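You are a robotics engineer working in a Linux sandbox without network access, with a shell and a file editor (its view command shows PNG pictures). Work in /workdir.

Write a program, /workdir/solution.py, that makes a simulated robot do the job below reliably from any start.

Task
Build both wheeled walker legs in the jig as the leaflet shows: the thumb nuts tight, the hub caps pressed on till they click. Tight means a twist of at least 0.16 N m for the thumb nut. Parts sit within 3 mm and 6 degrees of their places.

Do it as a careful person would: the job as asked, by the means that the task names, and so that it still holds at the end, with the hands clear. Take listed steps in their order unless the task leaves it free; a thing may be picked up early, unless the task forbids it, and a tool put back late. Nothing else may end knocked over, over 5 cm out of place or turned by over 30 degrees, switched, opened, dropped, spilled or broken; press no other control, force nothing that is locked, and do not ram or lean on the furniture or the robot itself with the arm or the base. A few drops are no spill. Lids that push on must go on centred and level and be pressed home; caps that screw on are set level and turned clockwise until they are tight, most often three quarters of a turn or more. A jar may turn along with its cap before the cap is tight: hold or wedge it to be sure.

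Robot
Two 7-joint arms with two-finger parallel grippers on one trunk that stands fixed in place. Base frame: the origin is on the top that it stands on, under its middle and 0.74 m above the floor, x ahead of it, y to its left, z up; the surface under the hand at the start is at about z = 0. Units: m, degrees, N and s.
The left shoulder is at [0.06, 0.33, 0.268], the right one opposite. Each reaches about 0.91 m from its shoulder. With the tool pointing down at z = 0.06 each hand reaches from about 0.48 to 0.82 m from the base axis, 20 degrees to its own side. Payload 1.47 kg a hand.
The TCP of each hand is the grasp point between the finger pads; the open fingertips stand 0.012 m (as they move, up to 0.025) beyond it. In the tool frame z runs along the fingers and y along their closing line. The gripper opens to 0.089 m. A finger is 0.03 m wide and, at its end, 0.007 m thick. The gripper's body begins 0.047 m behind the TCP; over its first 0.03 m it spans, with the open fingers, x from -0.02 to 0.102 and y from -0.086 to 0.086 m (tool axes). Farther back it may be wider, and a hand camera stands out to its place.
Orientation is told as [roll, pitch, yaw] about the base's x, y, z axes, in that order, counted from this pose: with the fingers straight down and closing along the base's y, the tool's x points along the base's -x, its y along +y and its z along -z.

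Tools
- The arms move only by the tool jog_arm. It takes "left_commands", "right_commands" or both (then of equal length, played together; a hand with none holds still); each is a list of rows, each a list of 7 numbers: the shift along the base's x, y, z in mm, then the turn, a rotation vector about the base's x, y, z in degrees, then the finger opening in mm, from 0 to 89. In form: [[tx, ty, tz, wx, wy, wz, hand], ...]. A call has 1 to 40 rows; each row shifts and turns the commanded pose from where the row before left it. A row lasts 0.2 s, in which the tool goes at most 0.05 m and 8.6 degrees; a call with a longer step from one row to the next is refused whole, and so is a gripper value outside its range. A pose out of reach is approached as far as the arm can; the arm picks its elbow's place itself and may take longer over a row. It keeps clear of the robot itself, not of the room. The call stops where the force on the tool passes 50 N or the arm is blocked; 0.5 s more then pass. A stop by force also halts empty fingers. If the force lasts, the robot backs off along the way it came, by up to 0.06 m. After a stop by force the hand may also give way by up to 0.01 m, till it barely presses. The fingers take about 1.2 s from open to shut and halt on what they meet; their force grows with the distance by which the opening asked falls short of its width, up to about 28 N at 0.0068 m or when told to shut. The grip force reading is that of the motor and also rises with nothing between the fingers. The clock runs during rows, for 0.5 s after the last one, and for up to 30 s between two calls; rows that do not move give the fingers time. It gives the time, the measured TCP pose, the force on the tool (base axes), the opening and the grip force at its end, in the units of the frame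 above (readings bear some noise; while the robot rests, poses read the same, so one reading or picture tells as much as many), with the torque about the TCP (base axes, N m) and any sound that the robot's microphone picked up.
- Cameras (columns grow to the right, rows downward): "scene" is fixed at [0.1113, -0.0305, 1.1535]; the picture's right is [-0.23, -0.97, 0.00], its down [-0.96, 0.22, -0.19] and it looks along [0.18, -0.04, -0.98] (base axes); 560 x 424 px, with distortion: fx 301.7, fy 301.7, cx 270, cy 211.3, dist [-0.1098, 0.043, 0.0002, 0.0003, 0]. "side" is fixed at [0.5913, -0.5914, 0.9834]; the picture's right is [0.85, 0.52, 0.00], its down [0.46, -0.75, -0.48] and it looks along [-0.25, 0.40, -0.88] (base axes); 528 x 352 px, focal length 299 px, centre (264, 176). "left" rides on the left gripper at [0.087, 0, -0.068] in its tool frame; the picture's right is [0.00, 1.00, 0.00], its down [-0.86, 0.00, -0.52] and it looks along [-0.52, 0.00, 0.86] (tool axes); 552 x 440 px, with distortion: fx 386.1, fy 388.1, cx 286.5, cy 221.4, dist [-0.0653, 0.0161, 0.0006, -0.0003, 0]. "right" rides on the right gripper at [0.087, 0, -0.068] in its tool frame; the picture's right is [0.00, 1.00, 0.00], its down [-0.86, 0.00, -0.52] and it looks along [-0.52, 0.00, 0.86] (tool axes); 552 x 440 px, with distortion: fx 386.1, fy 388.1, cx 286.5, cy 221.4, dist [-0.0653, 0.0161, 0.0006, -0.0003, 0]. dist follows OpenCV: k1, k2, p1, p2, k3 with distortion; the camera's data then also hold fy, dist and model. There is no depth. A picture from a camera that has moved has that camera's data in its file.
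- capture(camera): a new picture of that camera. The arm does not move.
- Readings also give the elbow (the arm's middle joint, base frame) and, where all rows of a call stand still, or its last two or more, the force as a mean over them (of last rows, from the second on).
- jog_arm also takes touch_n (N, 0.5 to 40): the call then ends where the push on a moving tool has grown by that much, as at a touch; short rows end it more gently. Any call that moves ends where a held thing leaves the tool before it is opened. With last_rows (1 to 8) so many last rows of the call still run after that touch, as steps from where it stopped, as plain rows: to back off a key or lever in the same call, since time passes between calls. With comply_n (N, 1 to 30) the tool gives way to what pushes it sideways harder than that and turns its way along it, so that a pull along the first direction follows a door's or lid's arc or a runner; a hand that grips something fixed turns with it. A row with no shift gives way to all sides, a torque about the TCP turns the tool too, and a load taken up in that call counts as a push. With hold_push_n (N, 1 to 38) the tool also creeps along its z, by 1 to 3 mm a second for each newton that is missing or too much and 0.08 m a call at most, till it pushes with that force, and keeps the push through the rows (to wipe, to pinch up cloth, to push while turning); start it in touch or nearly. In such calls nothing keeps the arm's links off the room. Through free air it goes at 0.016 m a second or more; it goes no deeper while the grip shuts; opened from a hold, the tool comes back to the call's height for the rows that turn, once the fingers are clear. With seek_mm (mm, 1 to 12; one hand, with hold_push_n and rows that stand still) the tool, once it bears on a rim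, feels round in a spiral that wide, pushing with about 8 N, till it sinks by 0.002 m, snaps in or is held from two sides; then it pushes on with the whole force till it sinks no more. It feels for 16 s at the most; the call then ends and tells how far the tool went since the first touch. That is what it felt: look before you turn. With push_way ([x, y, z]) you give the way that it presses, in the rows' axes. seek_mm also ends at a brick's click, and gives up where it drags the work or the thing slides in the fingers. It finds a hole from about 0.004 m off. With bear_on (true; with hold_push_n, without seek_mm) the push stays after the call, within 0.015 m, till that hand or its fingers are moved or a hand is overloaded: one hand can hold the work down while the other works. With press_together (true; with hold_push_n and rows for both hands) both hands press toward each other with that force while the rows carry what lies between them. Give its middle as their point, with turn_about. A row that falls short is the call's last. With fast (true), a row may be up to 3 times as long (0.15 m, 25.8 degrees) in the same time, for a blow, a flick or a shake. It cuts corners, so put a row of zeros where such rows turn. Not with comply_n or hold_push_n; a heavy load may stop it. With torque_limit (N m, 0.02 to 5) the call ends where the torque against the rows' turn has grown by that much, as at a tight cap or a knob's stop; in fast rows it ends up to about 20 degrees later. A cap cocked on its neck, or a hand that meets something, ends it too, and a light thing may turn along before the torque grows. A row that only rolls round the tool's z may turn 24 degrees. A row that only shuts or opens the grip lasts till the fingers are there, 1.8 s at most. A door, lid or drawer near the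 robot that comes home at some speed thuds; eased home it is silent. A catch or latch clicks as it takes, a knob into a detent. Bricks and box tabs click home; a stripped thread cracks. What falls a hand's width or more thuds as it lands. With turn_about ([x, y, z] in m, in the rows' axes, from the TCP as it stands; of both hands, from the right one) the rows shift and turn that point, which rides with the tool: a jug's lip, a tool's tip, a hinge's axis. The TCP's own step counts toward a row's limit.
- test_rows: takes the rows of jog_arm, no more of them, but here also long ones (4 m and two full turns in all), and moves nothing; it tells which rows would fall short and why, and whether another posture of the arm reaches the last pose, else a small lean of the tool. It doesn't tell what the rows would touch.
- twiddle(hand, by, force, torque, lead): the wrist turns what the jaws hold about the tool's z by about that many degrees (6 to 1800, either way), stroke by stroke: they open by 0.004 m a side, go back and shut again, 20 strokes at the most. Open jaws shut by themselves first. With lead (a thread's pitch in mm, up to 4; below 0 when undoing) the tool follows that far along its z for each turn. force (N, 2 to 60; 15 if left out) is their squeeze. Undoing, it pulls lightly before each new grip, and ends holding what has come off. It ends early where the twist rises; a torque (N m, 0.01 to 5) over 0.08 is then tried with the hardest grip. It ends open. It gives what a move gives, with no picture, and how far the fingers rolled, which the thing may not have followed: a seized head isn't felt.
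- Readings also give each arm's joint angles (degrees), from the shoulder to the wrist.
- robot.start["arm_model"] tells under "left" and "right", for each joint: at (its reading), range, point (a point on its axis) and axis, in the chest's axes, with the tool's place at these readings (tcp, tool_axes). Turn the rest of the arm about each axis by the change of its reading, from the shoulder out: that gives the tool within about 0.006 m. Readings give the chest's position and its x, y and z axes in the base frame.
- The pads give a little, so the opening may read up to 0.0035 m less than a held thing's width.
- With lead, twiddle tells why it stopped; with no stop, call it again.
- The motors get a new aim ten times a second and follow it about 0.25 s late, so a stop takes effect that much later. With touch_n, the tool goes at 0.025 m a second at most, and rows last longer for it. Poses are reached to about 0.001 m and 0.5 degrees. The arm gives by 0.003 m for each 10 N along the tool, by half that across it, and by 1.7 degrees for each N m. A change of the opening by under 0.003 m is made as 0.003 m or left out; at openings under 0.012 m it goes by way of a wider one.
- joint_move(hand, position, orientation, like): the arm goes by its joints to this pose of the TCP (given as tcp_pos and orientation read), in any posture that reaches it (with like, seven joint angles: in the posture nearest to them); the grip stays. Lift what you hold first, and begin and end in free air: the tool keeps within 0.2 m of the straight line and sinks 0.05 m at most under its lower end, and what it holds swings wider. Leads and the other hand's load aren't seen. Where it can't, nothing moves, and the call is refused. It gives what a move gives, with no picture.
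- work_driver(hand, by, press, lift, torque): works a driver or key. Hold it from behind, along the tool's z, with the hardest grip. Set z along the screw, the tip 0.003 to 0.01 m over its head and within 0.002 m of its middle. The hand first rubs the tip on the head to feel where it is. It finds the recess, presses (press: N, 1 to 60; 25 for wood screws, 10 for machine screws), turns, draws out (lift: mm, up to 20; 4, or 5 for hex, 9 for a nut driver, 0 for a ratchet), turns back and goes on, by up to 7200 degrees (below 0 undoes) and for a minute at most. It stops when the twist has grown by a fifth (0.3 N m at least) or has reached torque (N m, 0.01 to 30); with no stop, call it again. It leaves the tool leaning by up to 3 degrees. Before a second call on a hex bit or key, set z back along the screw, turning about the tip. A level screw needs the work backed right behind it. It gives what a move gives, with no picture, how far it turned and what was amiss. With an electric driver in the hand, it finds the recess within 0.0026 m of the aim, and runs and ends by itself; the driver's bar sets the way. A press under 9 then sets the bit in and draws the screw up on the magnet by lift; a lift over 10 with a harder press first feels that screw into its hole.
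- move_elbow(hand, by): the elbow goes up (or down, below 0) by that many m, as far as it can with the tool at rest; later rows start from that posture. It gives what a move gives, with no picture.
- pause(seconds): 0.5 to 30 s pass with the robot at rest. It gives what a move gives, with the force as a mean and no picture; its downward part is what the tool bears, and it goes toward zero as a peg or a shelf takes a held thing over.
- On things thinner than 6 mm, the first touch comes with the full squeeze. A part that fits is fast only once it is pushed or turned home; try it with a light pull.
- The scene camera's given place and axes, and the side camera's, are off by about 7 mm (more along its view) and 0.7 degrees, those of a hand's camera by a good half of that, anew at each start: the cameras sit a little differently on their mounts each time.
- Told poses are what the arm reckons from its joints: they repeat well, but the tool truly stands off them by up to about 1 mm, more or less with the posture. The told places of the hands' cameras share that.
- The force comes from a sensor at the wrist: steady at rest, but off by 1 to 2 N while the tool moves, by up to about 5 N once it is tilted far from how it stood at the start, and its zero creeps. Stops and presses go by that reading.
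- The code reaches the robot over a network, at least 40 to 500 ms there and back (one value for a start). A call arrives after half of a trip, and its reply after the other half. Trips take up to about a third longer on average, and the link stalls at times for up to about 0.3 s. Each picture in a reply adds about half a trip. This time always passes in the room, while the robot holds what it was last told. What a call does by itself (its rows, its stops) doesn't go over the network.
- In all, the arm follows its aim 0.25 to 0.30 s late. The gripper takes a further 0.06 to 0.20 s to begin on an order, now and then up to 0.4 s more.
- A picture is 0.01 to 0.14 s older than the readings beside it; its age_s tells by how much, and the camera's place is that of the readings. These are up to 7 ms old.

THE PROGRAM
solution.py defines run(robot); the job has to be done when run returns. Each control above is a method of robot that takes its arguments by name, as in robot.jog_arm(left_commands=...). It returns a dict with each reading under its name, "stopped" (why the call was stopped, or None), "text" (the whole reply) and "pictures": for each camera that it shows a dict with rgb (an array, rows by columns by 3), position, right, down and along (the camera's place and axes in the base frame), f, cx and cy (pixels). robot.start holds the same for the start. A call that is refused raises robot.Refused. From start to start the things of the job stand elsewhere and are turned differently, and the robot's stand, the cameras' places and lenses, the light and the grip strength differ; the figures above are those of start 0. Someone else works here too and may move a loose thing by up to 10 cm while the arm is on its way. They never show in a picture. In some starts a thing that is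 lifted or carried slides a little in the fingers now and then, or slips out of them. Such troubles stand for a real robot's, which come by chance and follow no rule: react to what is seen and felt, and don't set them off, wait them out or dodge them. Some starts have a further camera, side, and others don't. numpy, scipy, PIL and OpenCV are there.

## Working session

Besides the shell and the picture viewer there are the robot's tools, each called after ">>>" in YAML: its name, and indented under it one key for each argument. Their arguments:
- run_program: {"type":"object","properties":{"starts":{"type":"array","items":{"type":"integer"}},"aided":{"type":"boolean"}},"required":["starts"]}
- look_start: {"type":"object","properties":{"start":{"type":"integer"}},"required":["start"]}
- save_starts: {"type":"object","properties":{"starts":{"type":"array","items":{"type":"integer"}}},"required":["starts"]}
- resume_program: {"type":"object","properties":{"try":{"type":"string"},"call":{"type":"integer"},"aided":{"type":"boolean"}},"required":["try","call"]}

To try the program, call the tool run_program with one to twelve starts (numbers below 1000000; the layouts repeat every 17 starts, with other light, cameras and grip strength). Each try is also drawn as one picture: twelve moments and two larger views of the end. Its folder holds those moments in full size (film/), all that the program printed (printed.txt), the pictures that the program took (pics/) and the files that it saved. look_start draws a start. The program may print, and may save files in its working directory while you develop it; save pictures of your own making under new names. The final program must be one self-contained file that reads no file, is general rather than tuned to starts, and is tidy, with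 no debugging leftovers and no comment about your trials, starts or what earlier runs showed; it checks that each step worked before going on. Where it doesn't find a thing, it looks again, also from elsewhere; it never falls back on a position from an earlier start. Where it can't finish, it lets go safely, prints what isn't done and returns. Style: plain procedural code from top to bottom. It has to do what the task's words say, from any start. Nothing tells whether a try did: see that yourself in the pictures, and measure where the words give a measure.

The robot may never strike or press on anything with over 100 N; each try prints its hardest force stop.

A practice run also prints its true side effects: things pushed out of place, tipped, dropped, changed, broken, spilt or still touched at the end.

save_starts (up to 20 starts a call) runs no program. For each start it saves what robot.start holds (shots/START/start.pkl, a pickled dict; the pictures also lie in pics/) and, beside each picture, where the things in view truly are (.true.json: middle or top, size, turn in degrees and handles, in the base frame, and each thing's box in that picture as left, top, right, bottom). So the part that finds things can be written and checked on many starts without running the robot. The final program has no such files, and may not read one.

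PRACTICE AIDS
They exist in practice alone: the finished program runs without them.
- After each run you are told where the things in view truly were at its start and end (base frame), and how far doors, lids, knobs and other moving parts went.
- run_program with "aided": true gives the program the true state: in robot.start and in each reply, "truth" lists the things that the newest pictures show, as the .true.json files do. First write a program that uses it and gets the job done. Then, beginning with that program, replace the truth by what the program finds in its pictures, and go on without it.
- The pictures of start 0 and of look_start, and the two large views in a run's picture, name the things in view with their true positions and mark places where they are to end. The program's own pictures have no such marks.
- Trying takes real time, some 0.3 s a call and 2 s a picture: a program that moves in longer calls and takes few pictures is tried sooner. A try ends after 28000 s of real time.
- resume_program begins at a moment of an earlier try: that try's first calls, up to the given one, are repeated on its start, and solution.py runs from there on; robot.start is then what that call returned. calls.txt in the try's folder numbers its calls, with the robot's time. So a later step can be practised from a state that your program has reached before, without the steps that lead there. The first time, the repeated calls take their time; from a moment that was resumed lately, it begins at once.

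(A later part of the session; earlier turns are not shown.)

```bash
cd /workdir; cat src/e_job.py src/z_dev.py src/x_test.py; cat build.sh
```

```text
# ---------------------------------------------------------------- taking a part

NOTHING = np.zeros((0, 4))
SPARE = 0.013


def others(thing):
    return footprints([other for other in world.things if other is not thing])


def load_balls(grip):
    """Balls in the tool frame that cover a held part."""
    part = PARTS[grip.thing.kind]
    if grip.thing.kind == "leg":
        balls = chain((-0.12, 0, 0.014), (0.12, 0, 0.014), 0.02) + chain((AXLE_X, 0, 0.04), (AXLE_X, 0, 0.085), 0.008)
    elif grip.thing.kind == "wheel":
        balls = [(*p, 0.016) for p in circle(0.047, 0.016, 16)]
    else:
        balls = [(0, 0, part.height / 2, part.radius)]
    balls = np.array(balls, float)
    return np.c_[balls[:, :3] @ grip.axes.T + grip.at, balls[:, 3]]


def roomy(poses, opening, prints):
    """Those of the poses at which the hand is clear of the footprints, with a penalty where it is only just."""
    balls = gripper_balls(opening)
    gaps = table_gap(np.array([balls[:, :3] @ R.T + p for p, R, _ in poses]), balls[:, 3], prints)
    return [(p, R, penalty + 4 * max(1 - gap / 0.014, 0) ** 2) for (p, R, penalty), gap in zip(poses, gaps)
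            if gap > 0.002]


def grasp_poses(thing, prints, tilts=(0,)):
    """Tool poses to take a thing with: a leg across its tube with the camera away from the axle, others any way."""
    part = PARTS[thing.kind]
    if thing.kind == "leg":
        ways = [(on_thing(thing, (x, 0, 0)), thing.yaw + 180, 0, 60 * abs(x + 0.01)) for x in np.arange(-0.04, 0.03, 0.01)]
    else:
        ways = [(thing.p, yaw, tilt, tilt / 10) for yaw in range(0, 360, 10) for tilt in tilts]
    poses = []
    for foot, yaw, tilt, penalty in ways:
        R = tool_axes(yaw, tilt)
        tips = foot + UP * (part.hold + 0.007 * np.sin(np.radians(tilt))) + R[:, 0] * 0.008 * (tilt > 0)
        poses.append((tips - R[:, 2] * tip_depth(part.width), R, penalty))
    return roomy(poses, part.width + SPARE, prints)


def plan_grasp(thing, hands=HANDS, tilts=(0,), prints=None):
    poses = grasp_poses(thing, others(thing) if prints is None else prints, tilts)
    openings, world.opening = world.opening, dict.fromkeys(HANDS, PARTS[thing.kind].width + SPARE)
    plan = best_plan(hands, poses, top=HOVER) if poses else None
    world.opening = openings
    if plan:
        plan.thing = thing
    return plan


def fit_held(view, grip, spread=(0.003, 0.0005, 1e-6, 1e-6)):
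    """The grip with the part where the picture shows it between the fingers."""
    def placed(x):
        return grip.at + x[:3], turn([0, x[3], 0]) @ grip.axes

    def scene(x):
        at, axes = placed(x)
        return [(view, (corners @ axes.T + at) @ view.tool_R.T + view.tool_p, tint)
                for corners, tint in LOOKS[grip.thing.kind]]

    x, seen, found = fit(scene, np.zeros(4), spread, (6, 3, 2, 2))
    at, axes = placed(x)
    return SimpleNamespace(**{**vars(grip), "at": at, "axes": axes, "match": seen @ found / max(seen.sum(), 1e-6)})


def holding(grip):
    return abs(width_of(grip.hand) - PARTS[grip.thing.kind].width + 0.001) < 0.003


def let_go(hand, width):
    world.load[hand] = NOTHING
    set_fingers(hand, width + SPARE)


def take(plan):
    """Goes to a thing, looks at it closely and lifts it. Gives the grip, or None if it has to be planned anew."""
    hand, R, thing, part = plan.hand, plan.R, plan.thing, PARTS[plan.thing.kind]
    set_fingers(hand, 0.089)
    if not travel(plan):
        return None
    high = look(hand)
    notice(high)
    thing = min(loose(thing.kind), key=lambda other: apart(other.p, thing.p), default=None)
    if thing is None or apart(thing.p, plan.thing.p) > 0.006 or abs(wrap(thing.yaw - plan.thing.yaw)) > 4:
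        log("moved", thing and vars(thing))
        return None
    grip = SimpleNamespace(hand=hand, thing=thing, at=R.T @ (plan.thing.p - plan.p), axes=R.T @ spin(plan.thing.yaw))
    p, R = carrying(grip, thing.p, thing.yaw)
    if not roomy([(p, R, 0)], part.width + SPARE, others(thing)):
        return None
    world.opening[hand] = part.width + SPARE
    if glide(hand, p + UP * (part.height + 0.010), R):
        return None
    low = look(hand)
    near = refine([low], thing)
    both = refine([high, low], near, rise_spread=0.0005)
    log(thing.kind, hand, "high", mm(thing.p), round(thing.yaw, 2), "low", mm(near.p - thing.p), round(near.yaw, 2), f"m{near.match:.2f} s{near.seen:.2f}", "both", mm(both.p - thing.p), f"m{both.match:.2f}", true_of(thing))
    if near.match < 0.5 or apart(near.p, thing.p) > 0.003:
        return None
    thing.p[:2], thing.yaw = both.p[:2], both.yaw
    p, R = carrying(grip, both.p, both.yaw)
    if not descend(hand, p, R, 0.003, 4):
        log("blocked", mm(tcp(hand) - p))
        return None
    set_fingers(hand, part.width - 0.008)
    log("gripped", width_of(hand), world.now[hand + "_finger_force"], world.now[hand + "_wrist_force"], mm(tcp(hand) - p))
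    if not holding(grip):
        let_go(hand, part.width)
        return None
    view = look(hand)
    grip.at = view.tool_R.T @ (both.p - view.tool_p) * [1, 0, 1]
    seated = fit_held(view, grip)
    log("seated", mm(grip.at), mm(seated.at - grip.at), round(seated.match, 2))
    world.things.remove(thing)
    stopped = jog(hand, [(UP * rise, np.zeros(3)) for rise in (0.002, 0.004, 0.006, 0.010)])
    log("lifted", stopped, width_of(hand), world.now[hand + "_wrist_force"])
    world.load[hand] = load_balls(grip)
    rise(hand)
    if not holding(grip):
        log("LOST", width_of(hand))
        let_go(hand, part.width)
        notice(look(hand))
        return None
    return grip


def descend(hand, p, R, step, force):
    """Goes down to a pose and corrects the way halfway; tells whether it got there without meeting anything."""
    for share in (0.4, 1.0):
        goal = at_height(p, tcp(hand)[2] + share * (p[2] - tcp(hand)[2]))
        if glide(hand, goal, R, step=step, touch_n=force):
            return False
        log("   descend", mm(tcp(hand) - goal))
    return True


def carrying(grip, foot, yaw):
    """The tool's pose with the held part standing upright at a place."""
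    R = spin(yaw) @ grip.axes.T
    return foot - R @ grip.at, R


def foot_of(grip):
    return tcp(grip.hand) + axes_of(grip.hand) @ grip.at


# ---------------------------------------------------------------- putting a part in its place

def axle_of(pocket):
    stack = world.stacks[pocket]
    return on_thing(stack[0], (AXLE_X, 0, 0)) if stack else on_thing(world.jig, (AXLE_X, pocket, 0))


def stack_shapes(stack):
    """What shows of an axle and of the last part on it, about the foot of the leg under it."""
    top = stack[-1]
    lift = UP * (top.p[2] - stack[0].p[2])
    shapes = [(lathe((0.004, lift[2] + PARTS[top.kind].height), (0.004, AXLE_TOP - 0.0015), (0.0029, AXLE_TOP)), None),
              (circle(0.0029, AXLE_TOP), None)]
    if top.kind != "leg":
        shapes += [(corners + lift, tint) for corners, tint in LOOKS[top.kind][:1]]
    return shapes


def lower(hand, z, step, force):
    """Lowers the tool until it meets something; tells whether it got down to z."""
    return not glide(hand, at_height(tcp(hand), z), step=step, touch_n=force)


def plan_place(grip, foot, yaws):
    poses = [(*carrying(grip, foot, yaw), 0) for yaw in yaws]
    poses = roomy(poses, PARTS[grip.thing.kind].width + SPARE, footprints(beside(foot)))
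    plan = choose_posture(grip.hand, poses, top=HOVER, wrist_room=100 if grip.thing.kind == "nut" else 20) if poses else None
    if plan:
        plan.yaw = np.degrees(np.arctan2(*(plan.R @ grip.axes)[1::-1, 0]))
    return plan


def beside(foot):
    return [thing for thing in world.things if apart(thing.p, foot) > 0.01 or not thing.built]


def lay_leg(grip, pocket, seat):
    hand = grip.hand
    foot = on_thing(world.jig, (0, pocket, seat))
    plan = plan_place(grip, foot, [world.jig.yaw])
    if not plan or not travel(plan):
        raise Stuck("no way to the jig")
    settle(hand, plan.p + UP * 0.04, plan.R)
    view = look(hand)
    now = fit_held(view, grip)
    jig = refine([view], world.jig, [look for look in LOOKS["jig"][1:]])
    log("held", mm(now.at - grip.at), round(now.match, 2), np.degrees(Rotation.from_matrix(now.axes @ grip.axes.T).as_rotvec()), "jig", mm(jig.p - world.jig.p), jig.yaw, jig.match, jig.seen)
    settle(hand, plan.p + UP * 0.018, plan.R)
    lower(hand, plan.p[2] - 0.003, 0.001, 4)
    log("leg down", mm(foot_of(grip) - foot), world.now[hand + "_wrist_force"], world.now[hand + "_wrist_torque"])
    let_go(hand, PARTS["leg"].width)
    rise(hand)
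    thing = grip.thing
    thing.p, thing.yaw, thing.built = foot, world.jig.yaw, True
    seen = refine([look(hand)], thing, rise_spread=0.001)
    log("leg seen", mm(seen.p - foot), seen.yaw, seen.match, true_of(thing))
    thing.p[:2], thing.yaw = seen.p[:2], seen.yaw
    return True


def thread(grip, pocket, seat):
    hand, thing, stack = grip.hand, grip.thing, world.stacks[pocket]
    part = PARTS[thing.kind]
    axle = new_thing("axle", axle_of(pocket))
    top = axle.p[2] + AXLE_TOP
    plan = plan_place(grip, at_height(axle.p, seat), range(0, 360, 10))
    if not plan or not travel(plan):
        raise Stuck("no way to the axle")
    p, R = carrying(grip, at_height(axle.p, top + 0.022), plan.yaw)
    views = []
    for back in (0.062, 0.0)[:1 if thing.kind == "wheel" else 2]:
        glide(hand, p - R[:, 0] * back, R)
        before = tcp(hand)
        views.append(look(hand))
        one = refine(views[-1:], axle, stack_shapes(stack), reaches=(6, 3, 2, 2))
        now = fit_held(views[-1], grip)
        log("axle", mm(R.T @ (one.p - axle.p)), f"m{one.match:.2f} s{one.seen:.2f}", "held", mm(now.at - grip.at), round(now.match, 2), "drift", mm(tcp(hand) - before))
    if thing.kind == "wheel":
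        glide(hand, p, R)
    axle = refine(views, axle, stack_shapes(stack), reaches=(6, 3, 2, 2), rise_spread=0.0005)
    log("axle both", mm(R.T @ (axle.p - axle_of(pocket))), f"m{axle.match:.2f}", mm(axle.p))
    for over in (0.014, 0.008, 0.003):
        p, R = carrying(grip, at_height(axle.p, top + over), plan.yaw)
        glide(hand, p, R, step=0.004)
        log("   approach", mm(tcp(hand) - p), np.round(Rotation.from_matrix(R @ axes_of(hand).T).as_rotvec(degrees=True), 2))
    zero = np.array(world.now[hand + "_wrist_force"])
    def report(tag):
        log(tag, "foot", mm(foot_of(grip) - at_height(axle.p, 0)), "F", np.array(world.now[hand + "_wrist_force"]) - zero, "T", world.now[hand + "_wrist_torque"], "w", width_of(hand))
    def text(r):
        return " | ".join(l for l in r["text"].split("\n") if not l.startswith(("left_", "right_", "chest", "head", "clock")))
    floor = p[2] - (top + 0.003 - seat)
    still = [(np.zeros(3), np.zeros(3))]
    if thing.kind == "nut":
        lower(hand, floor - 0.002, 0.001, 3)
        report("nut touch")
        look(hand)
        for _ in range(5):
            r = call("twiddle", hand=hand, by=1800, torque=0.25, lead=1.25)
            log(text(r)); report("twiddled")
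            look(hand); log(true_of(new_thing("nut", axle.p)))
            if r["stopped"] or "twist" in r["text"]:
                break
    elif thing.kind == "bearing" and pocket > 0:
        for k in range(6):
            jog(hand, [(-UP * 0.001, np.zeros(3))] * 2)
            report("step")
            if lift_force(hand) - zero[2] > 25 or tcp(hand)[2] < floor:
                break
        while tcp(hand)[2] > floor - 0.001 and lift_force(hand) - zero[2] < 25:
            jog(hand, [(-UP * 0.001, np.zeros(3))] * int(np.clip((tcp(hand)[2] - floor) / 0.002, 2, 10)))
            report("step")
        log("held", mm(fit_held(look(hand), grip).at - grip.at))
    elif thing.kind == "bearing":
        ok = lower(hand, p[2] - 0.009, 0.001, 3)
        report(f"entered {ok}")
        for _ in range(2):
            jog(hand, still * 15, hold_push_n=18)
            log(text(world.now)); report("pushed")
        log("held", mm(fit_held(look(hand), grip).at - grip.at))
    else:
        ok = lower(hand, p[2] - 0.009, 0.001, 3)
        report(f"entered {ok}")
        if not ok and thing.kind != "cap":
            jog(hand, still * 2, hold_push_n=8, seek_mm=3)
            log(text(world.now)); report("seek")
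        if tcp(hand)[2] > floor + 0.006:
            ok = lower(hand, floor + 0.005, 0.004, 5)
            report(f"slid {ok}")
        ok = lower(hand, floor - 0.003, 0.001, 5)
        report(f"down {ok}")
        for force in (15,) if thing.kind == "wheel" else (15, 25, 35) if thing.kind == "cap" else ():
            jog(hand, still * 8, hold_push_n=force)
            log(text(world.now)); report("pressed")
    let_go(hand, part.width)
    glide(hand, at_height(tcp(hand), max(p[2] + 0.02, tcp(hand)[2] + 0.03)))
    thing.p, thing.built = at_height(axle.p, seat), True
    views = [look(hand)]
    rise(hand)
    views.append(look(hand))
    seen = refine(views, thing, LOOKS[thing.kind][:1], rise_spread=0.003)
    log(thing.kind, "seen", mm(seen.p - thing.p), round(seen.match, 2), true_of(thing))
    return True


def build_step(kind, seat, pocket):
    for _ in range(6):
        if not loose(kind):
            survey([kind], [])
        plans = []
        for thing in loose(kind):
            plan = plan_grasp(thing, [HANDS[int(thing.p[1] < 0)]]) or plan_grasp(thing)
            if plan:
                plan.cost += 3 * (np.sign(thing.p[1] - world.jig.p[1]) != np.sign(pocket))
                plans.append(plan)
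        if not plans:
            raise Stuck(f"no {kind} within reach")
        plan = min(plans, key=lambda plan: plan.cost)
        grip = take(plan)
        if grip is None:
            rise(plan.hand)
        elif (lay_leg if kind == "leg" else thread)(grip, pocket, seat):
            world.stacks[pocket].append(grip.thing)
            world.things.append(grip.thing)
            return
    raise Stuck(f"a {kind} could not be fitted")


def get_ready(robot):
    world.robot, world.now, world.heard = robot, robot.start, ""
    world.rng, world.things, world.stacks = np.random.default_rng(0), [], {POCKET_Y: [], -POCKET_Y: []}
    world.opening, world.load = dict.fromkeys(HANDS, 0.089), dict.fromkeys(HANDS, NOTHING)
    world.mount = dict.fromkeys(HANDS, np.zeros(6))
    first = {camera: make_view(picture, camera) for camera, picture in robot.start["pictures"].items()}
    world.jig = find_jig(list(first.values()))
    world.leaflet = find_leaflet([])
    views = calibrate("left") + calibrate("right")
    views = [mounted(first[hand], world.mount[hand]) for hand in HANDS] + views
    world.leaflet = find_leaflet(views)
    for view in views:
        notice(view)
    survey(list(PARTS), views)


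# ================================================================ development hooks
import pickle, time, os
np.set_printoptions(precision=4, suppress=True, linewidth=200)
NAME = {'walker leg': 'leg', 'spacer': 'spacer', 'ball bearing': 'bearing', 'walker wheel': 'wheel', 'thumb nut': 'nut',
        'hub cap': 'cap', 'left parts board': 'board', 'right parts board': 'board'}
DEV = SimpleNamespace(n=0, calls=0, truth=[], t0=time.time())


def log(*a):
    print(f"[{DEV.calls} t{world.now.get('clock', 0):.0f} r{time.time() - DEV.t0:.0f}]", *a, flush=True)


def mm(v):
    return np.round(np.asarray(v, float) * 1000, 2).tolist()


_call = call
def call(name, **arguments):
    DEV.calls += 1
    r = _call(name, **arguments)
    extra = {k: v for k, v in r.items() if not k.startswith(('left_', 'right_', 'chest', 'head')) and 'joints allow' not in k and k not in ('text', 'clock', 'pictures', 'truth', 'stopped')}
    if r['stopped'] or extra:
        log('   ', name, 'stopped:', (r['stopped'] or '')[:70], {k: v for k, v in extra.items() if not k.startswith('stopped')})
    return r


def look(hand):
    call("pause", seconds=0.5)
    DEV.calls += 1
    r = world.robot.capture(camera=hand)
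    DEV.truth = r.get('truth', [])
    v = make_view(r["pictures"][hand], hand)
    v.n = DEV.calls
    d = dict(vars(v)); d['rgb'] = r["pictures"][hand]['rgb']; d['clear'] = np.packbits(v.clear > 0); d['truth'] = DEV.truth
    d['now'] = {k: x for k, x in world.now.items() if k not in ('pictures', 'arm_model')}
    if SAVE_VIEWS:
        pickle.dump(d, open(f'view_{DEV.calls:04d}.pkl', 'wb'))
    return v


def true_of(thing):
    c = [t for t in DEV.truth if NAME.get(t['name']) == thing.kind]
    if not c:
        return None
    t = min(c, key=lambda t: apart(t['centre'], thing.p))
    return f"true {t['centre'][:2]} z{t['foot_top_z']} tilt {t['tilt']} yaw {t['yaw']}"


def plain(x):
    if isinstance(x, SimpleNamespace):
        return ('ns', type(x).__name__, {k: plain(v) for k, v in vars(x).items()})
    if isinstance(x, list):
        return [plain(v) for v in x]
    if isinstance(x, dict):
        return {k: plain(v) for k, v in x.items()}
    return x


def unplain(x):
    if isinstance(x, tuple) and x and isinstance(x[0], str) and x[0] == 'ns':
        return (Thing if x[1] == 'Thing' else SimpleNamespace)(**{k: unplain(v) for k, v in x[2].items()})
    if isinstance(x, list):
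        return [unplain(v) for v in x]
    if isinstance(x, dict):
        return {k: unplain(v) for k, v in x.items()}
    return x


def checkpoint(tag):
    log('CHECKPOINT', tag)
    state = {k: plain(v) for k, v in vars(world).items() if k not in ('robot', 'now', 'heard')}
    pickle.dump((DEV.calls, state), open(f'state_{tag}.pkl', 'wb'))


def restore(robot, path):
    DEV.calls, state = pickle.load(open(path, 'rb'))
    vars(world).update({k: unplain(v) for k, v in state.items()})
    world.robot, world.now, world.heard = robot, robot.start, ''


SAVE_VIEWS = True
RESUME, FIRST, LAST = '/workdir/runs/007_start1/state_4.pkl', 4, 10

def run(robot):
    if RESUME:
        restore(robot, RESUME)
        if not hasattr(world, 'stacks'):
            world.stacks = {POCKET_Y: [], -POCKET_Y: []}
            world.leaflet = new_thing('leaflet', (0.5825, -0.06, 0)); world.leaflet.half_width = 0.222
    else:
        get_ready(robot)
        log('mounts', {h: (mm(m[:3]), np.degrees(m[3:])) for h, m in world.mount.items()}, 'jig', mm(world.jig.p), world.jig.yaw, 'leaflet', vars(world.leaflet), {k: missing(k) for k in PARTS})
        checkpoint('0')
    todo = [(kind, seat, pocket) for kind, seat in STEPS for pocket in (POCKET_Y, -POCKET_Y)]
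    for k in range(FIRST, LAST):
        log('=====', k, todo[k])
        build_step(*todo[k])
        checkpoint(str(k + 1))
#!/bin/sh
# usage: build.sh [job files...]
cd /workdir; cat src/a_head.py src/b_arm.py src/c_vision.py src/d_find.py "$@" > solution.py; python3 -m py_compile solution.py
```

```bash
cd /workdir
ls runs/008_start1 | head -80; cut -c1-230 runs/008_start1/printed.txt | sed -n 1,140p
```

```text
calls.txt
film
film.png
pics
printed.txt
solution.py
state_5.pkl
state_6.pkl
state_7.pkl
state_8.pkl
state_9.pkl
view_0298.pkl
view_0301.pkl
view_0306.pkl
view_0311.pkl
view_0315.pkl
view_0318.pkl
view_0323.pkl
view_0330.pkl
view_0333.pkl
view_0353.pkl
view_0357.pkl
view_0360.pkl
view_0364.pkl
view_0367.pkl
view_0372.pkl
view_0379.pkl
view_0382.pkl
view_0390.pkl
view_0394.pkl
view_0397.pkl
view_0401.pkl
view_0404.pkl
view_0409.pkl
view_0416.pkl
view_0428.pkl
view_0431.pkl
view_0437.pkl
view_0440.pkl
view_0449.pkl
view_0452.pkl
view_0457.pkl
view_0465.pkl
view_0477.pkl
view_0480.pkl
view_0484.pkl
view_0487.pkl
view_0492.pkl
view_0499.pkl
view_0502.pkl
view_0517.pkl
view_0521.pkl
view_0524.pkl
view_0528.pkl
view_0532.pkl
view_0535.pkl
view_0539.pkl
view_0542.pkl
view_0545.pkl
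view_0548.pkl
view_0553.pkl
view_0556.pkl
view_0559.pkl
view_0562.pkl
view_0566.pkl
view_0569.pkl
view_0573.pkl
view_0577.pkl
view_0581.pkl
view_0584.pkl
view_0587.pkl
[294 t451 r890] ===== 4 ('bearing', 0.052, 0.072)
[301 t462 r909] bearing left high [443.79, 361.69, 20.0] -0.0 low [-0.33, 0.4, 0.0] -0.0 m1.00 s1.00 both [-0.35, 0.12, -0.3] m1.00 true [0.444, 0.362] z[0.02, 0.027] tilt 0 yaw -90.0
[302 t464 r911]    descend [-0.24, 0.18, 0.13]
[303 t465 r914]    descend [0.86, 0.48, 0.08]
[304 t468 r919] gripped 0.0216 26.2 [0.0, -0.1, 0.8] [0.66, 0.38, -0.02]
[306 t469 r924] seated [-0.71, -0.0, 26.3] [0.0, -0.03, -0.0] 1.0
[307 t471 r929] lifted None 0.0216 [0.5, -0.2, 0.4]
[308 t473 r934]     jog_arm stopped: stopped in row 5 (left hand): the held thing left the tool; the comman {}
[308 t473 r934] LOST 0.0137
[318 t487 r963] bearing left high [444.23, 419.45, 20.0] 0.0 low [-0.31, 0.55, 0.0] 0.0 m1.00 s1.00 both [-0.4, 0.46, -0.15] m1.00 true [0.444, 0.42] z[0.02, 0.027] tilt 0 yaw -90.0
[319 t489 r967]    descend [0.37, -0.22, 0.05]
[320 t490 r970]    descend [-0.33, 0.88, -0.78]
[321 t493 r975] gripped 0.0216 26.7 [-0.4, -0.4, 0.8] [0.27, 0.68, -0.28]
[323 t494 r981] seated [-0.66, 0.0, 26.05] [0.24, -0.01, -0.0] 1.0
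[324 t496 r986] lifted None 0.0216 [0.3, 0.0, 0.4]
[330 t505 r1017] axle [0.91, 0.97, -0.0] m0.86 s1.00 held [0.29, 0.05, -0.0] 0.77 drift [0.2, -0.2, 0.2]
[333 t509 r1027] axle [0.95, 0.7, -0.0] m0.84 s1.00 held [0.32, 0.06, -0.0] 0.8 drift [-0.8, -0.4, 0.0]
[333 t509 r1027] axle both [1.06, 0.87, -0.25] m0.85 [276.1, 12.04, 12.25]
[334 t511 r1032]    approach [-0.05, -0.42, 0.55] [-0.08  0.12 -0.1 ]
[335 t512 r1036]    approach [0.05, 0.38, -0.55] [-0.1   0.02 -0.1 ]
[336 t513 r1039]    approach [0.25, -0.02, 0.35] [-0.08  0.12 -0.1 ]
[337 t514 r1043] step foot [0.26, -0.23, 103.36] F [ 0.   0.4 -0.1] T [-0.01, 0.01, -0.01] w 0.0216
[338 t516 r1046] step foot [-0.83, -0.28, 100.96] F [ 0.3  0.4 -0.8] T [-0.01, 0.05, 0.0] w 0.0216
[339 t517 r1049] step foot [-0.93, -0.48, 100.16] F [-0.9  1.2  2.5] T [0.05, 0.03, 0.01] w 0.0216
[340 t518 r1053] step foot [-0.34, -1.13, 100.16] F [-1.7  1.4  6. ] T [0.04, 0.04, 0.02] w 0.0216
[341 t520 r1057] step foot [-0.3, -0.98, 98.66] F [-1.3  1.8  7.3] T [0.03, 0.09, 0.0] w 0.0216
[342 t521 r1062] step foot [-0.3, -1.18, 98.36] F [-2.7  2.5 10.4] T [0.08, 0.14, -0.01] w 0.0216
[343 t524 r1072] step foot [1.11, -3.15, 92.35] F [-2.5  3.  17.2] T [0.13, 0.12, -0.02] w 0.0211
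[344 t527 r1082] step foot [1.95, -2.9, 82.15] F [-1.1  3.3 17.5] T [0.1, 0.13, -0.02] w 0.0211
[345 t530 r1094] step foot [2.54, -2.74, 72.75] F [ 0.6  3.3 17.1] T [0.14, 0.08, -0.02] w 0.0209
[346 t532 r1105] step foot [2.84, -2.64, 62.05] F [ 1.1  4.2 16.4] T [-0.02, 0.14, -0.03] w 0.0209
[347 t534 r1113] step foot [2.42, -1.9, 54.45] F [ 3.   2.  10.3] T [0.09, 0.08, 0.01] w 0.0235
[348 t536 r1118] step foot [2.37, -2.04, 54.45] F [-0.2  3.7 15.6] T [0.04, 0.14, -0.01] w 0.024
[349 t537 r1122] step foot [2.8, -1.99, 53.25] F [-0.9  4.6 17.5] T [0.04, 0.11, -0.02] w 0.0233
[350 t538 r1128] step foot [2.65, -2.2, 51.65] F [ 0.2  5.2 19.3] T [0.07, 0.1, -0.02] w 0.0223
[351 t540 r1134]     jog_arm stopped: stopped in row 2 (left hand): the force on the tool passed its limit a {'stops so far': '1, the hardest at 50 N'}
[351 t540 r1134] step foot [1.8, -1.19, 49.86] F [-0.7  1.3  1.6] T [0.0, 0.08, 0.03] w 0.0185
[352 t541 r1140]     pause stopped:  {'stops so far': '1, the hardest at 50 N'}
[353 t541 r1142] held [1.0, 0.38, -0.0]
[354 t543 r1147]     jog_arm stopped:  {'stops so far': '1, the hardest at 50 N'}
[355 t545 r1151]     jog_arm stopped:  {'stops so far': '1, the hardest at 50 N'}
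[356 t546 r1154]     pause stopped:  {'stops so far': '1, the hardest at 50 N'}
[358 t548 r1159]     jog_arm stopped:  {'stops so far': '1, the hardest at 50 N'}
[359 t549 r1162]     pause stopped:  {'stops so far': '1, the hardest at 50 N'}
[360 t549 r1163] bearing seen [-0.31, 1.54, 2.46] 0.09 true [0.276, 0.012] z[0.091, 0.1] tilt 5 yaw -144.0
[360 t549 r1163] CHECKPOINT 5
[360 t549 r1163] ===== 5 ('bearing', 0.052, -0.072)
[361 t552 r1170]     jog_arm stopped:  {'stops so far': '1, the hardest at 50 N'}
[362 t554 r1175]     joint_move stopped:  {'stops so far': '1, the hardest at 50 N'}
[363 t555 r1178]     pause stopped:  {'stops so far': '1, the hardest at 50 N'}
[365 t558 r1185]     jog_arm stopped:  {'stops so far': '1, the hardest at 50 N'}
[366 t560 r1187]     pause stopped:  {'stops so far': '1, the hardest at 50 N'}
[367 t560 r1189] bearing right high [430.35, -429.22, 20.0] 0.0 low [0.38, -0.33, -0.0] 0.0 m1.00 s1.00 both [0.37, -0.24, -0.1] m1.00 true [0.431, -0.429] z[0.02, 0.027] tilt 0 yaw -94.0
[368 t561 r1191]     jog_arm stopped:  {'stops so far': '1, the hardest at 50 N'}
[368 t561 r1191]    descend [-0.52, 0.17, -0.43]
[369 t563 r1195]     jog_arm stopped:  {'stops so far': '1, the hardest at 50 N'}
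[369 t563 r1195]    descend [0.38, 0.47, -0.22]
[370 t565 r1201]     jog_arm stopped:  {'stops so far': '1, the hardest at 50 N'}
[370 t565 r1201] gripped 0.0221 27.5 [0.4, 0.0, -0.2] [0.58, 0.47, -0.02]
[371 t567 r1205]     pause stopped:  {'stops so far': '1, the hardest at 50 N'}
[372 t567 r1206] seated [0.05, 0.0, 26.31] [0.04, 0.11, -0.0] 1.0
[373 t569 r1212]     jog_arm stopped:  {'stops so far': '1, the hardest at 50 N'}
[373 t569 r1212] lifted None 0.0221 [0.3, -0.1, -0.5]
[374 t571 r1218]     jog_arm stopped:  {'stops so far': '1, the hardest at 50 N'}
[375 t574 r1223]     joint_move stopped:  {'stops so far': '1, the hardest at 50 N'}
[376 t576 r1229]     joint_move stopped:  {'stops so far': '1, the hardest at 50 N'}
[377 t577 r1232]     jog_arm stopped:  {'stops so far': '1, the hardest at 50 N'}
[378 t578 r1235]     pause stopped:  {'stops so far': '1, the hardest at 50 N'}
[379 t578 r1237] axle [-0.5, 0.23, -0.0] m0.75 s1.00 held [0.09, 0.09, 0.0] 0.68 drift [0.1, -0.1, -0.1]
[380 t581 r1240]     jog_arm stopped:  {'stops so far': '1, the hardest at 50 N'}
[381 t582 r1243]     pause stopped:  {'stops so far': '1, the hardest at 50 N'}
[382 t582 r1244] axle [-0.3, -0.34, 0.0] m0.78 s1.00 held [0.02, 0.11, 0.0] 0.69 drift [-0.3, 0.1, 0.0]
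[382 t582 r1244] axle both [-0.55, -0.13, 0.38] m0.65 [274.6, -132.14, 11.62]
[383 t584 r1249]     jog_arm stopped:  {'stops so far': '1, the hardest at 50 N'}
[383 t584 r1249]    approach [0.45, -0.27, 0.39] [-0.05  0.31 -0.  ]
[384 t585 r1251]     jog_arm stopped:  {'stops so far': '1, the hardest at 50 N'}
[384 t585 r1251]    approach [-0.25, 0.43, 0.29] [-0.03 -0.2  -0.  ]
[385 t586 r1254]     jog_arm stopped:  {'stops so far': '1, the hardest at 50 N'}
[385 t586 r1254]    approach [-0.05, -0.17, -1.01] [0.03 0.2  0.1 ]
[386 t589 r1258]     jog_arm stopped: stopped in row 7 (right hand): the force on the tool changed by as muc {'stops so far': '1, the hardest at 50 N'}
[386 t589 r1258] entered False foot [0.6, 0.25, 100.2] F [ 0.  -0.1  0.5] T [0.07, -0.01, 0.0] w 0.0221
[387 t592 r1271]     jog_arm stopped:  {'stops so far': '1, the hardest at 50 N'}
[387 t592 r1271] right joints allow a turn about the tool's z of: [170.0, -270.0] | stops so far: 1, the hardest at 50 N
[387 t592 r1271] pushed foot [1.34, 1.14, 87.4] F [-4.  -4.4 17.2] T [-0.08, 0.13, -0.05] w 0.0216
[388 t596 r1286]     jog_arm stopped:  {'stops so far': '1, the hardest at 50 N'}
[388 t596 r1286] right joints allow a turn about the tool's z of: [170.0, -270.0] | stops so far: 1, the hardest at 50 N
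[388 t596 r1286] pushed foot [1.8, 1.12, 71.9] F [-0.8 -2.8 13.4] T [0.0, 0.08, 0.01] w 0.0211
[389 t598 r1290]     pause stopped:  {'stops so far': '1, the hardest at 50 N'}
[390 t598 r1292] held [-3.08, -0.09, -0.0]
[391 t600 r1299]     jog_arm stopped:  {'stops so far': '1, the hardest at 50 N'}
[392 t602 r1301]     jog_arm stopped:  {'stops so far': '1, the hardest at 50 N'}
[393 t603 r1303]     pause stopped:  {'stops so far': '1, the hardest at 50 N'}
[395 t605 r1306]     jog_arm stopped:  {'stops so far': '1, the hardest at 50 N'}
[396 t606 r1308]     pause stopped:  {'stops so far': '1, the hardest at 50 N'}
[397 t606 r1309] bearing seen [-6.31, 1.98, -8.65] 0.11 true [0.275, -0.131] z[0.075, 0.083] tilt 2 yaw -27.0
[397 t606 r1309] CHECKPOINT 6
[397 t606 r1309] ===== 6 ('wheel', 0.054, 0.072)
[398 t609 r1313]     jog_arm stopped:  {'stops so far': '1, the hardest at 50 N'}
[399 t610 r1315]     joint_move stopped:  {'stops so far': '1, the hardest at 50 N'}
[400 t611 r1317]     pause stopped:  {'stops so far': '1, the hardest at 50 N'}
[402 t614 r1322]     jog_arm stopped:  {'stops so far': '1, the hardest at 50 N'}
[403 t616 r1324]     pause stopped:  {'stops so far': '1, the hardest at 50 N'}
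[404 t616 r1325] wheel left high [398.13, 140.44, 0.0] 0.0 low [0.4, 0.01, -0.0] 0.0 m0.90 s0.95 both [0.27, 0.01, -0.01] m0.90 true [0.398, 0.141] z[0.0, 0.036] tilt 0 yaw -117.0
[405 t618 r1328]     jog_arm stopped:  {'stops so far': '1, the hardest at 50 N'}
[405 t618 r1328]    descend [0.5, -0.45, 0.22]
[406 t621 r1332]     jog_arm stopped:  {'stops so far': '1, the hardest at 50 N'}
[406 t621 r1332]    descend [-0.2, -0.35, -0.49]
[407 t623 r1334]     jog_arm stopped:  {'stops so far': '1, the hardest at 50 N'}
[407 t623 r1334] gripped 0.0468 23.7 [0.2, 0.5, 2.8] [0.1, -0.65, -0.19]
[408 t624 r1337]     pause stopped:  {'stops so far': '1, the hardest at 50 N'}
[409 t624 r1338] seated [-0.94, -0.0, 46.1] [0.52, -0.05, 0.0] 0.51
[410 t626 r1342]     jog_arm stopped:  {'stops so far': '1, the hardest at 50 N'}
[410 t626 r1342] lifted None 0.0468 [0.3, -0.1, -0.9]
[411 t628 r1345]     jog_arm stopped:  {'stops so far': '1, the hardest at 50 N'}
[412 t631 r1350]     joint_move stopped:  {'stops so far': '1, the hardest at 50 N'}
[413 t633 r1354]     joint_move stopped:  {'stops so far': '1, the hardest at 50 N'}
[414 t634 r1357]     jog_arm stopped:  {'stops so far': '1, the hardest at 50 N'}
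[415 t636 r1359]     pause stopped:  {'stops so far': '1, the hardest at 50 N'}
[416 t636 r1361] axle [1.66, 0.04, 0.0] m0.45 s1.00 held [0.52, -0.04, 0.0] 0.55 drift [-0.2, -0.5, 0.0]
[417 t638 r1364]     jog_arm stopped:  {'stops so far': '1, the hardest at 50 N'}
[417 t638 r1364] axle both [1.65, 0.02, 0.02] m0.46 [275.47, 11.44, 11.98]
[418 t639 r1366]     jog_arm stopped:  {'stops so far': '1, the hardest at 50 N'}
[418 t639 r1366]    approach [0.07, 0.68, 0.8] [ 0.2   0.03 -0.1 ]
[419 t640 r1369]     jog_arm stopped:  {'stops so far': '1, the hardest at 50 N'}
[419 t640 r1369]    approach [0.37, 0.28, -0.3] [-0.3  -0.05  0.4 ]
[420 t641 r1372]     jog_arm stopped:  {'stops so far': '1, the hardest at 50 N'}
[420 t641 r1372]    approach [0.37, 0.28, 0.1] [ 0.21 -0.06 -0.1 ]
[421 t644 r1378]     jog_arm stopped:  {'stops so far': '1, the hardest at 50 N'}
[421 t644 r1378] entered True foot [0.09, 0.02, 96.49] F [ 0.5 -0.1  0.3] T [-0.02, 0.02, -0.01] w 0.0463
[422 t646 r1381]     jog_arm stopped: stopped in row 3 (left hand): the force on the tool changed by as much {'stops so far': '1, the hardest at 50 N'}
[422 t646 r1381] slid False foot [-0.09, 0.01, 93.99] F [-0.2  0.4 -0.1] T [-0.01, 0.0, -0.01] w 0.0463
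[423 t647 r1385]     jog_arm stopped: stopped in row 4 (left hand): the force on the tool changed by as much {'stops so far': '1, the hardest at 50 N'}
[423 t647 r1385] down False foot [-0.19, 0.01, 93.49] F [-0.8  0.4  0.2] T [-0.03, -0.08, 0.0] w 0.0463
[424 t650 r1394]     jog_arm stopped:  {'stops so far': '1, the hardest at 50 N'}
[424 t650 r1394] left joints allow a turn about the tool's z of: [150.0, -200.0] | stops so far: 1, the hardest at 50 N
[424 t650 r1394] pressed foot [0.72, -1.84, 92.79] F [-2.2  3.2 14.3] T [0.09, 0.09, -0.01] w 0.0463
[425 t652 r1398]     jog_arm stopped:  {'stops so far': '1, the hardest at 50 N'}
[426 t653 r1401]     jog_arm stopped:  {'stops so far': '1, the hardest at 50 N'}
[427 t654 r1403]     pause stopped:  {'stops so far': '1, the hardest at 50 N'}
[429 t656 r1406]     jog_arm stopped:  {'stops so far': '1, the hardest at 50 N'}
```

View /workdir/start0/pics/000_side.png

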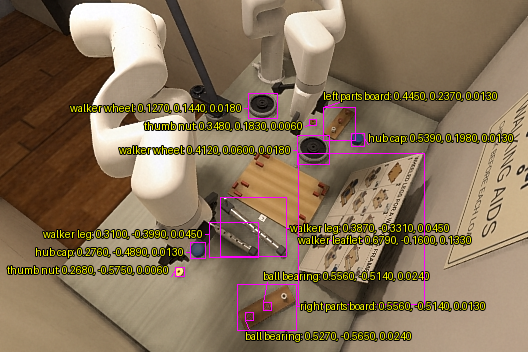

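```bash
cd /workdir; cat dev/offline.py dev/show.py; ls pics | head -50; cat shots/1/pics/*scene*.true.json | head -c 3000
```

```text
import pickle, sys, json, time, numpy as np, cv2
np.set_printoptions(precision=3,suppress=True,linewidth=200)
def load(*extra):
    g={}
    src=''.join(open('/workdir/src/'+f).read() for f in ('a_head.py','b_arm.py','c_vision.py')+extra)
    exec(compile(src,'sol','exec'),g); return g
def start(s): return pickle.load(open(f'/workdir/shots/{s}/start.pkl','rb'))
def truth(s): return json.load(open(f'/workdir/shots/{s}/pics/000_scene.true.json'))['things']
def init(g,now,jig=(0.39,-0.06)):
    w=g['world']; w.now=now; w.rng=np.random.default_rng(0); w.heard=''
    w.opening={h:0.089 for h in g['HANDS']}; w.load={h:np.zeros((0,4)) for h in g['HANDS']}; w.mount={h:np.zeros(6) for h in g['HANDS']}
    w.jig=g['new_thing']('jig',[*jig,0]); w.leaflet=g['new_thing']('leaflet',[jig[0]+0.17,jig[1],0]); w.leaflet.half_width=0.30; w.things=[]
    return w

JIGS={0:(.389,-.16),1:(.389,-.06),2:(.389,-.11),3:(.339,-.01),4:(.339,-.11),5:(.339,-.01),6:(.339,-.11),7:(.389,-.06),8:(.389,-.06),9:(.339,-.01),10:(.239,.09),11:(.339,-.01),12:(.389,-.16),13:(.339,-.06),14:(.389,-.06),15:(.389,-.16),16:(.389,-.06)}
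NAME={'walker leg':'leg','spacer':'spacer','ball bearing':'bearing','walker wheel':'wheel','thumb nut':'nut','hub cap':'cap','left parts board':'board','right parts board':'board'}
def alltruth(s):
    import glob
    T={}
    for f in glob.glob(f'/workdir/shots/{s}/pics/*.true.json'):
        for t in json.load(open(f))['things']: T[(t['name'],tuple(t['centre']))]=t
    return list(T.values())
def setup(g,s):
    w=init(g,start(s),JIGS[s%17]); T=alltruth(s)
    L=[t for t in T if 'leaflet' in t['name']][0]
    w.leaflet=g['new_thing']('leaflet',[L['centre'][0]-0.0965,L['centre'][1],0],L['yaw']+90); w.leaflet.half_width=0.22
    w.things=[g['new_thing'](NAME[t['name']],[*t['centre'][:2],t['foot_top_z'][0]],t['yaw']+(90 if 'leg' in t['name'] else 0)) for t in T if t['name'] in NAME]
    return w

def getview(g,path,mount=None):
    from types import SimpleNamespace
    d=pickle.load(open(path,'rb')); d['raw']=d['rgb']
    d['rgb']=cv2.GaussianBlur(np.asarray(d['rgb'],np.float32),(0,0),0.6)
    d['clear']=np.unpackbits(d['clear'])[:d['rgb'].shape[0]*d['rgb'].shape[1]].reshape(d['rgb'].shape[:2]).astype(np.float32)
    v=SimpleNamespace(**d)
    return g['mounted'](v,mount[v.camera]) if mount else v
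def getstate(g,path):
    from types import SimpleNamespace
    def un(x):
        if isinstance(x,tuple) and x and isinstance(x[0],str) and x[0]=='ns': return (g['Thing'] if x[1]=='Thing' else SimpleNamespace)(**{k:un(v) for k,v in x[2].items()})
        if isinstance(x,list): return [un(v) for v in x]
        if isinstance(x,dict): return {k:un(v) for k,v in x.items()}
        return x
    n,st=pickle.load(open(path,'rb')); vars(g['world']).update({k:un(v) for k,v in st.items()}); return g['world']
def draw(g,v,shapes,scale=1,crop=None,gamma=0.8,mask=True,dots=True):
    im=np.ascontiguousarray(v.raw[:,:,::-1]).copy(); im=(255*(im/255.)**gamma).astype(np.uint8)
    if mask: im[v.clear<0.5,0]=np.minimum(im[v.clear<0.5,0].astype(int)+60,255)
    x0,y0=0,0
    if crop is not None:
        c,r=crop; x0,y0=int(c[0]-r),int(c[1]-r); im=cv2.copyMakeBorder(im,300,300,300,300,0)[y0+300:y0+300+2*r,x0+300:x0+300+2*r]
    im=cv2.resize(im,None,fx=scale,fy=scale,interpolation=cv2.INTER_CUBIC)
    for corners in shapes:
        wts,_=g['outline'](v,corners); uv=(g['project'](v,wts@corners)-[x0,y0]+0.5)*scale-0.5
        for p in uv:
            if np.abs(p).max()<5000: cv2.circle(im,(int(round(p[0]*8)),int(round(p[1]*8))),8,(0,255,0),-1,cv2.LINE_AA,3)
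    cv2.putText(im,str(v.n),(3,14),0,0.5,(0,255,255),1)
    return im
def sheet(ims,cols,out='/workdir/pics/m0.png'):
    H=max(i.shape[0] for i in ims);W=max(i.shape[1] for i in ims)
    ims=[cv2.copyMakeBorder(i,0,H-i.shape[0],0,W-i.shape[1],0) for i in ims]
    while len(ims)%cols: ims.append(ims[0]*0)
    cv2.imwrite(out,np.vstack([np.hstack(ims[k:k+cols]) for k in range(0,len(ims),cols)]))
from offline import *
# usage: show.py run cols scale crop(cx,cy,r or -) numbers...
g=load('d_find.py','e_job.py')
import glob
run=glob.glob(f'/workdir/runs/{sys.argv[1]}_*')[0]; cols=int(sys.argv[2]); sc=float(sys.argv[3])
crop=None if sys.argv[4]=='-' else list(map(int,sys.argv[4].split(',')))
ims=[]
for n in sys.argv[5:]:
    v=getview(g,f'{run}/view_{int(n):04d}.pkl')
    ims.append(draw(g,v,[],sc,None if crop is None else (crop[:2],crop[2]),mask=False))
sheet(ims,cols)
a.png
b.png
c.png
m0.png
m1.png
sc0.png
sc1.png
sc2.png
{"time_s": 0.0, "things": [{"name": "walker leg", "centre": [0.397, -0.22, 0.045], "size": [0.032, 0.27, 0.09], "yaw": -88.0, "tilt": 0, "foot_top_z": [0.0, 0.09], "box": [327, 172, 351, 246]}, {"name": "spacer", "centre": [0.443, 0.304, 0.026], "size": [0.016, 0.015, 0.012], "yaw": -90.0, "tilt": 0, "foot_top_z": [0.02, 0.032], "box": [179, 190, 185, 196]}, {"name": "ball bearing", "centre": [0.444, 0.362, 0.024], "size": [0.022, 0.022, 0.007], "yaw": -90.0, "tilt": 0, "foot_top_z": [0.02, 0.027], "box": [162, 191, 168, 197]}, {"name": "walker wheel", "centre": [0.206, 0.231, 0.018], "size": [0.125, 0.125, 0.036], "yaw": -154.0, "tilt": 0, "foot_top_z": [0.0, 0.036], "box": [173, 242, 216, 283]}, {"name": "ball bearing", "centre": [0.444, 0.42, 0.024], "size": [0.022, 0.022, 0.007], "yaw": -90.0, "tilt": 0, "foot_top_z": [0.02, 0.027], "box": [146, 190, 152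, 197]}, {"name": "walker leg", "centre": [0.423, -0.298, 0.045], "size": [0.032, 0.27, 0.09], "yaw": -87.0, "tilt": 0, "foot_top_z": [0.0, 0.09], "box": [347, 167, 376, 238]}, {"name": "spacer", "centre": [0.435, -0.371, 0.026], "size": [0.016, 0.015, 0.012], "yaw": -94.0, "tilt": 0, "foot_top_z": [0.02, 0.032], "box": [378, 192, 384, 198]}, {"name": "ball bearing", "centre": [0.431, -0.429, 0.024], "size": [0.022, 0.022, 0.007], "yaw": -94.0, "tilt": 0, "foot_top_z": [0.02, 0.027], "box": [394, 194, 401, 200]}, {"name": "walker wheel", "centre": [0.398, 0.141, 0.018], "size": [0.125, 0.125, 0.036], "yaw": -117.0, "tilt": 0, "foot_top_z": [0.0, 0.036], "box": [210, 190, 248, 224]}, {"name": "ball bearing", "centre": [0.426, -0.487, 0.024], "size": [0.022, 0.022, 0.007], "yaw": -94.0, "tilt": 0, "foot_top_z": [0.02, 0.027], "box": [411, 195, 418, 201]}, {"name": "thumb nut", "centre": [0.217, 0.089, 0.006], "size": [0.026, 0.026, 0.012], "yaw": 112.0, "tilt": 0, "foot_top_z": [0.0, 0.013], "box": [237, 254, 246, 264]}, {"name": "hub cap", "centre": [0.677, 0.299, 0.013], "size": [0.046, 0.046, 0.026], "yaw": 150.0, "tilt": 0, "foot_top_z": [0.0, 0.026], "box": [188, 139, 201, 153]}, {"name": "thumb nut", "centre": [0.271, -0.474, 0.006], "size": [0.026, 0.026, 0.012], "yaw": -174.0, "tilt": 0, "foot_top_z": [0.0, 0.013]}, {"name": "hub cap", "centre": [0.548, -0.374, 0.013], "size": [0.046, 0.046, 0.026], "yaw": -5.0, "tilt": 0, "foot_top_z": [0.0, 0.026], "box": [367, 165, 382, 179]}, {"name": "walker leaflet", "centre": [0.679, -0.06, 0.133], "size": [0.42, 0.193, 0.265], "yaw": -90.0, "tilt": 0, "foot_top_z": [0.0, 0.265], "box": [224, 77, 356, 167]}, {"name": "right parts board", "centre": [0.431, -0.429, 0.013], "size": [0.17, 0.055, 0.026], "yaw": -94.0, "tilt": 0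, "foot_top_z": [0.0, 0.026], "box": [371, 190, 422, 209]}]}
```

```bash
cd /workdir/dev; python3 show.py 008 3 1 - 323 333 353 357 390 394 && echo ok; cut -c1-230 ../runs/008_start1/printed.txt | grep -v "stops so far" | sed -n 75,170p
```

```text
ok
[431 t657 r1410] wheel seen [-0.51, 3.04, 0.14] 0.08 true [0.276, 0.011] z[0.092, 0.128] tilt 0 yaw -149.0
[431 t657 r1410] CHECKPOINT 7
[431 t657 r1410] ===== 7 ('wheel', 0.054, -0.072)
[440 t672 r1438] wheel left high [205.85, 230.55, 0.0] 0.0 low [0.0, -0.34, 0.0] 0.0 m0.84 s0.94 both [-0.01, -0.27, 0.11] m0.91 true [0.206, 0.231] z[0.0, 0.036] tilt 0 yaw -154.0
[441 t675 r1441]    descend [-0.74, -0.28, 0.32]
[442 t678 r1445]    descend [0.36, -0.18, -0.51]
[443 t680 r1447] gripped 0.048 27.5 [0.8, 0.4, 0.2] [0.56, -0.08, -0.31]
[452 t692 r1469] wheel left high [206.33, 230.54, 0.0] -0.0 low [0.04, -0.44, 0.0] -0.0 m0.82 s0.94 both [0.01, -0.34, 0.13] m0.86 true [0.207, 0.231] z[0.0, 0.036] tilt 0 yaw -154.0
[453 t695 r1473]    descend [-0.25, 0.0, -0.47]
[454 t698 r1478]    descend [-0.15, -0.2, 0.37]
[455 t700 r1481] gripped 0.0473 25.9 [0.3, 0.9, 1.0] [-0.05, -0.1, 0.47]
[457 t701 r1485] seated [0.17, 0.0, 46.77] [-0.27, -0.01, 0.0] 0.76
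[458 t703 r1489] lifted None 0.0473 [0.3, 0.3, -1.6]
[465 t716 r1515] axle [0.18, 1.29, 0.0] m0.39 s1.00 held [-0.29, -0.02, 0.0] 0.74 drift [0.1, 0.3, 0.1]
[466 t718 r1519] axle both [0.06, 1.35, 0.31] m0.36 [275.06, -131.01, 11.69]
[467 t719 r1522]    approach [-0.63, -0.99, -0.47] [0.1 0.1 0. ]
[468 t721 r1525]    approach [-0.03, 0.31, -0.07] [0.1 0.1 0. ]
[469 t722 r1528]    approach [-0.03, -0.69, -0.57] [0.1 0.1 0. ]
[470 t724 r1534] entered True foot [0.25, -0.17, 96.63] F [ 0.   0.  -0.5] T [0.0, 0.02, 0.0] w 0.0473
[471 t727 r1539] slid False foot [-0.61, -0.27, 78.53] F [ 0.1 -0.4 -0.8] T [0.05, 0.05, -0.01] w 0.0473
[472 t729 r1546] down False foot [-0.21, -0.27, 76.63] F [-0.3  0.  -0.2] T [0.0, -0.01, 0.0] w 0.0473
[473 t732 r1554] pressed foot [0.59, -0.95, 72.63] F [-2.1  2.3 12.5] T [0.12, 0.06, -0.01] w 0.0473
[480 t739 r1568] wheel seen [3.83, -0.62, 7.17] 0.32 true [0.277, -0.132] z[0.072, 0.109] tilt 0 yaw 136.0
[480 t739 r1568] CHECKPOINT 8
[480 t739 r1568] ===== 8 ('bearing', 0.085, 0.072)
[487 t749 r1585] bearing right high [426.08, -487.36, 20.0] -0.0 low [0.17, 0.27, 0.0] 0.0 m1.00 s1.00 both [-0.09, 0.03, -0.4] m1.00 true [0.426, -0.487] z[0.02, 0.027] tilt 0 yaw -94.0
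[488 t751 r1588]    descend [0.11, 0.33, -0.09]
[489 t752 r1591]    descend [0.51, 0.33, 0.17]
[490 t755 r1597] gripped 0.0211 26.9 [0.3, -0.2, -0.3] [0.51, 0.33, 0.27]
[492 t756 r1603] seated [-0.65, 0.0, 26.59] [0.26, 0.07, -0.0] 1.0
[493 t758 r1608] lifted None 0.0211 [0.5, 0.2, -1.2]
[499 t768 r1636] axle [-0.71, 0.01, 0.0] m0.17 s0.88 held [0.3, 0.04, -0.0] 1.0 drift [-0.3, 0.8, -0.1]
[502 t771 r1651] axle [-1.21, -1.57, -0.0] m0.33 s0.93 held [0.29, 0.05, -0.0] 1.0 drift [-0.3, 0.1, -0.2]
[502 t771 r1651] axle both [-0.78, -0.92, -1.16] m0.26 [274.43, 12.15, 13.16]
[503 t773 r1659]    approach [-0.21, -1.69, -1.19] [ 0.13 -0.18  0.2 ]
[504 t775 r1662]    approach [-0.21, -0.09, -0.09] [ 0.13 -0.18 -0.3 ]
[505 t776 r1665]    approach [-0.31, -0.39, 0.31] [0.05 0.31 0.2 ]
[506 t777 r1667] step foot [0.13, 0.19, 103.01] F [-0.2 -0.1 -0.1] T [0.05, 0.04, 0.0] w 0.0211
[507 t778 r1670] step foot [0.03, 0.19, 101.21] F [-0.1  0.  -0.1] T [0.03, 0.04, 0.0] w 0.0211
[508 t780 r1672] step foot [0.13, -0.61, 98.61] F [-0.1  0.  -0.1] T [0.03, 0.04, 0.01] w 0.0211
[509 t781 r1674] step foot [0.24, -0.46, 96.61] F [-0.1  0.  -0.2] T [0.04, 0.04, 0.0] w 0.0211
[510 t782 r1677] step foot [0.33, -0.11, 94.61] F [-0.2  0.1 -0.2] T [0.03, 0.02, 0.0] w 0.0211
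[511 t784 r1680] step foot [0.43, -0.01, 92.61] F [-0.2 -0.1 -0.2] T [0.05, 0.04, 0.0] w 0.0211
[512 t785 r1683] step foot [0.33, 0.19, 90.41] F [-0.1  0.1 -0.1] T [0.03, 0.04, 0.0] w 0.0211
[513 t786 r1686] step foot [0.13, -0.01, 88.21] F [-0.2  0.   0. ] T [0.03, 0.02, 0.0] w 0.0211
[514 t788 r1689] step foot [0.43, 0.19, 86.01] F [-0.3  0.1 -0.3] T [0.01, 0.01, 0.0] w 0.0211
[515 t789 r1693] step foot [0.53, -0.51, 83.71] F [-0.2  0.  -0.2] T [0.03, 0.04, 0.0] w 0.0211
[517 t790 r1698] held [0.28, 0.05, -0.0]
[524 t798 r1713] bearing seen [-0.29, 0.88, -3.34] 0.11 true [0.275, 0.018] z[0.051, 0.065] tilt 13 yaw -60.0
[524 t798 r1713] CHECKPOINT 9
[524 t798 r1713] ===== 9 ('bearing', 0.085, -0.072)
Traceback (most recent call last):
  File "solution.py", line 1394, in run
    build_step(*todo[k])
    ~~~~~~~~~~^^^^^^^^^^
  File "solution.py", line 1270, in build_step
    raise Stuck(f"no {kind} within reach")
<run_path>.Stuck: no bearing within reach
```

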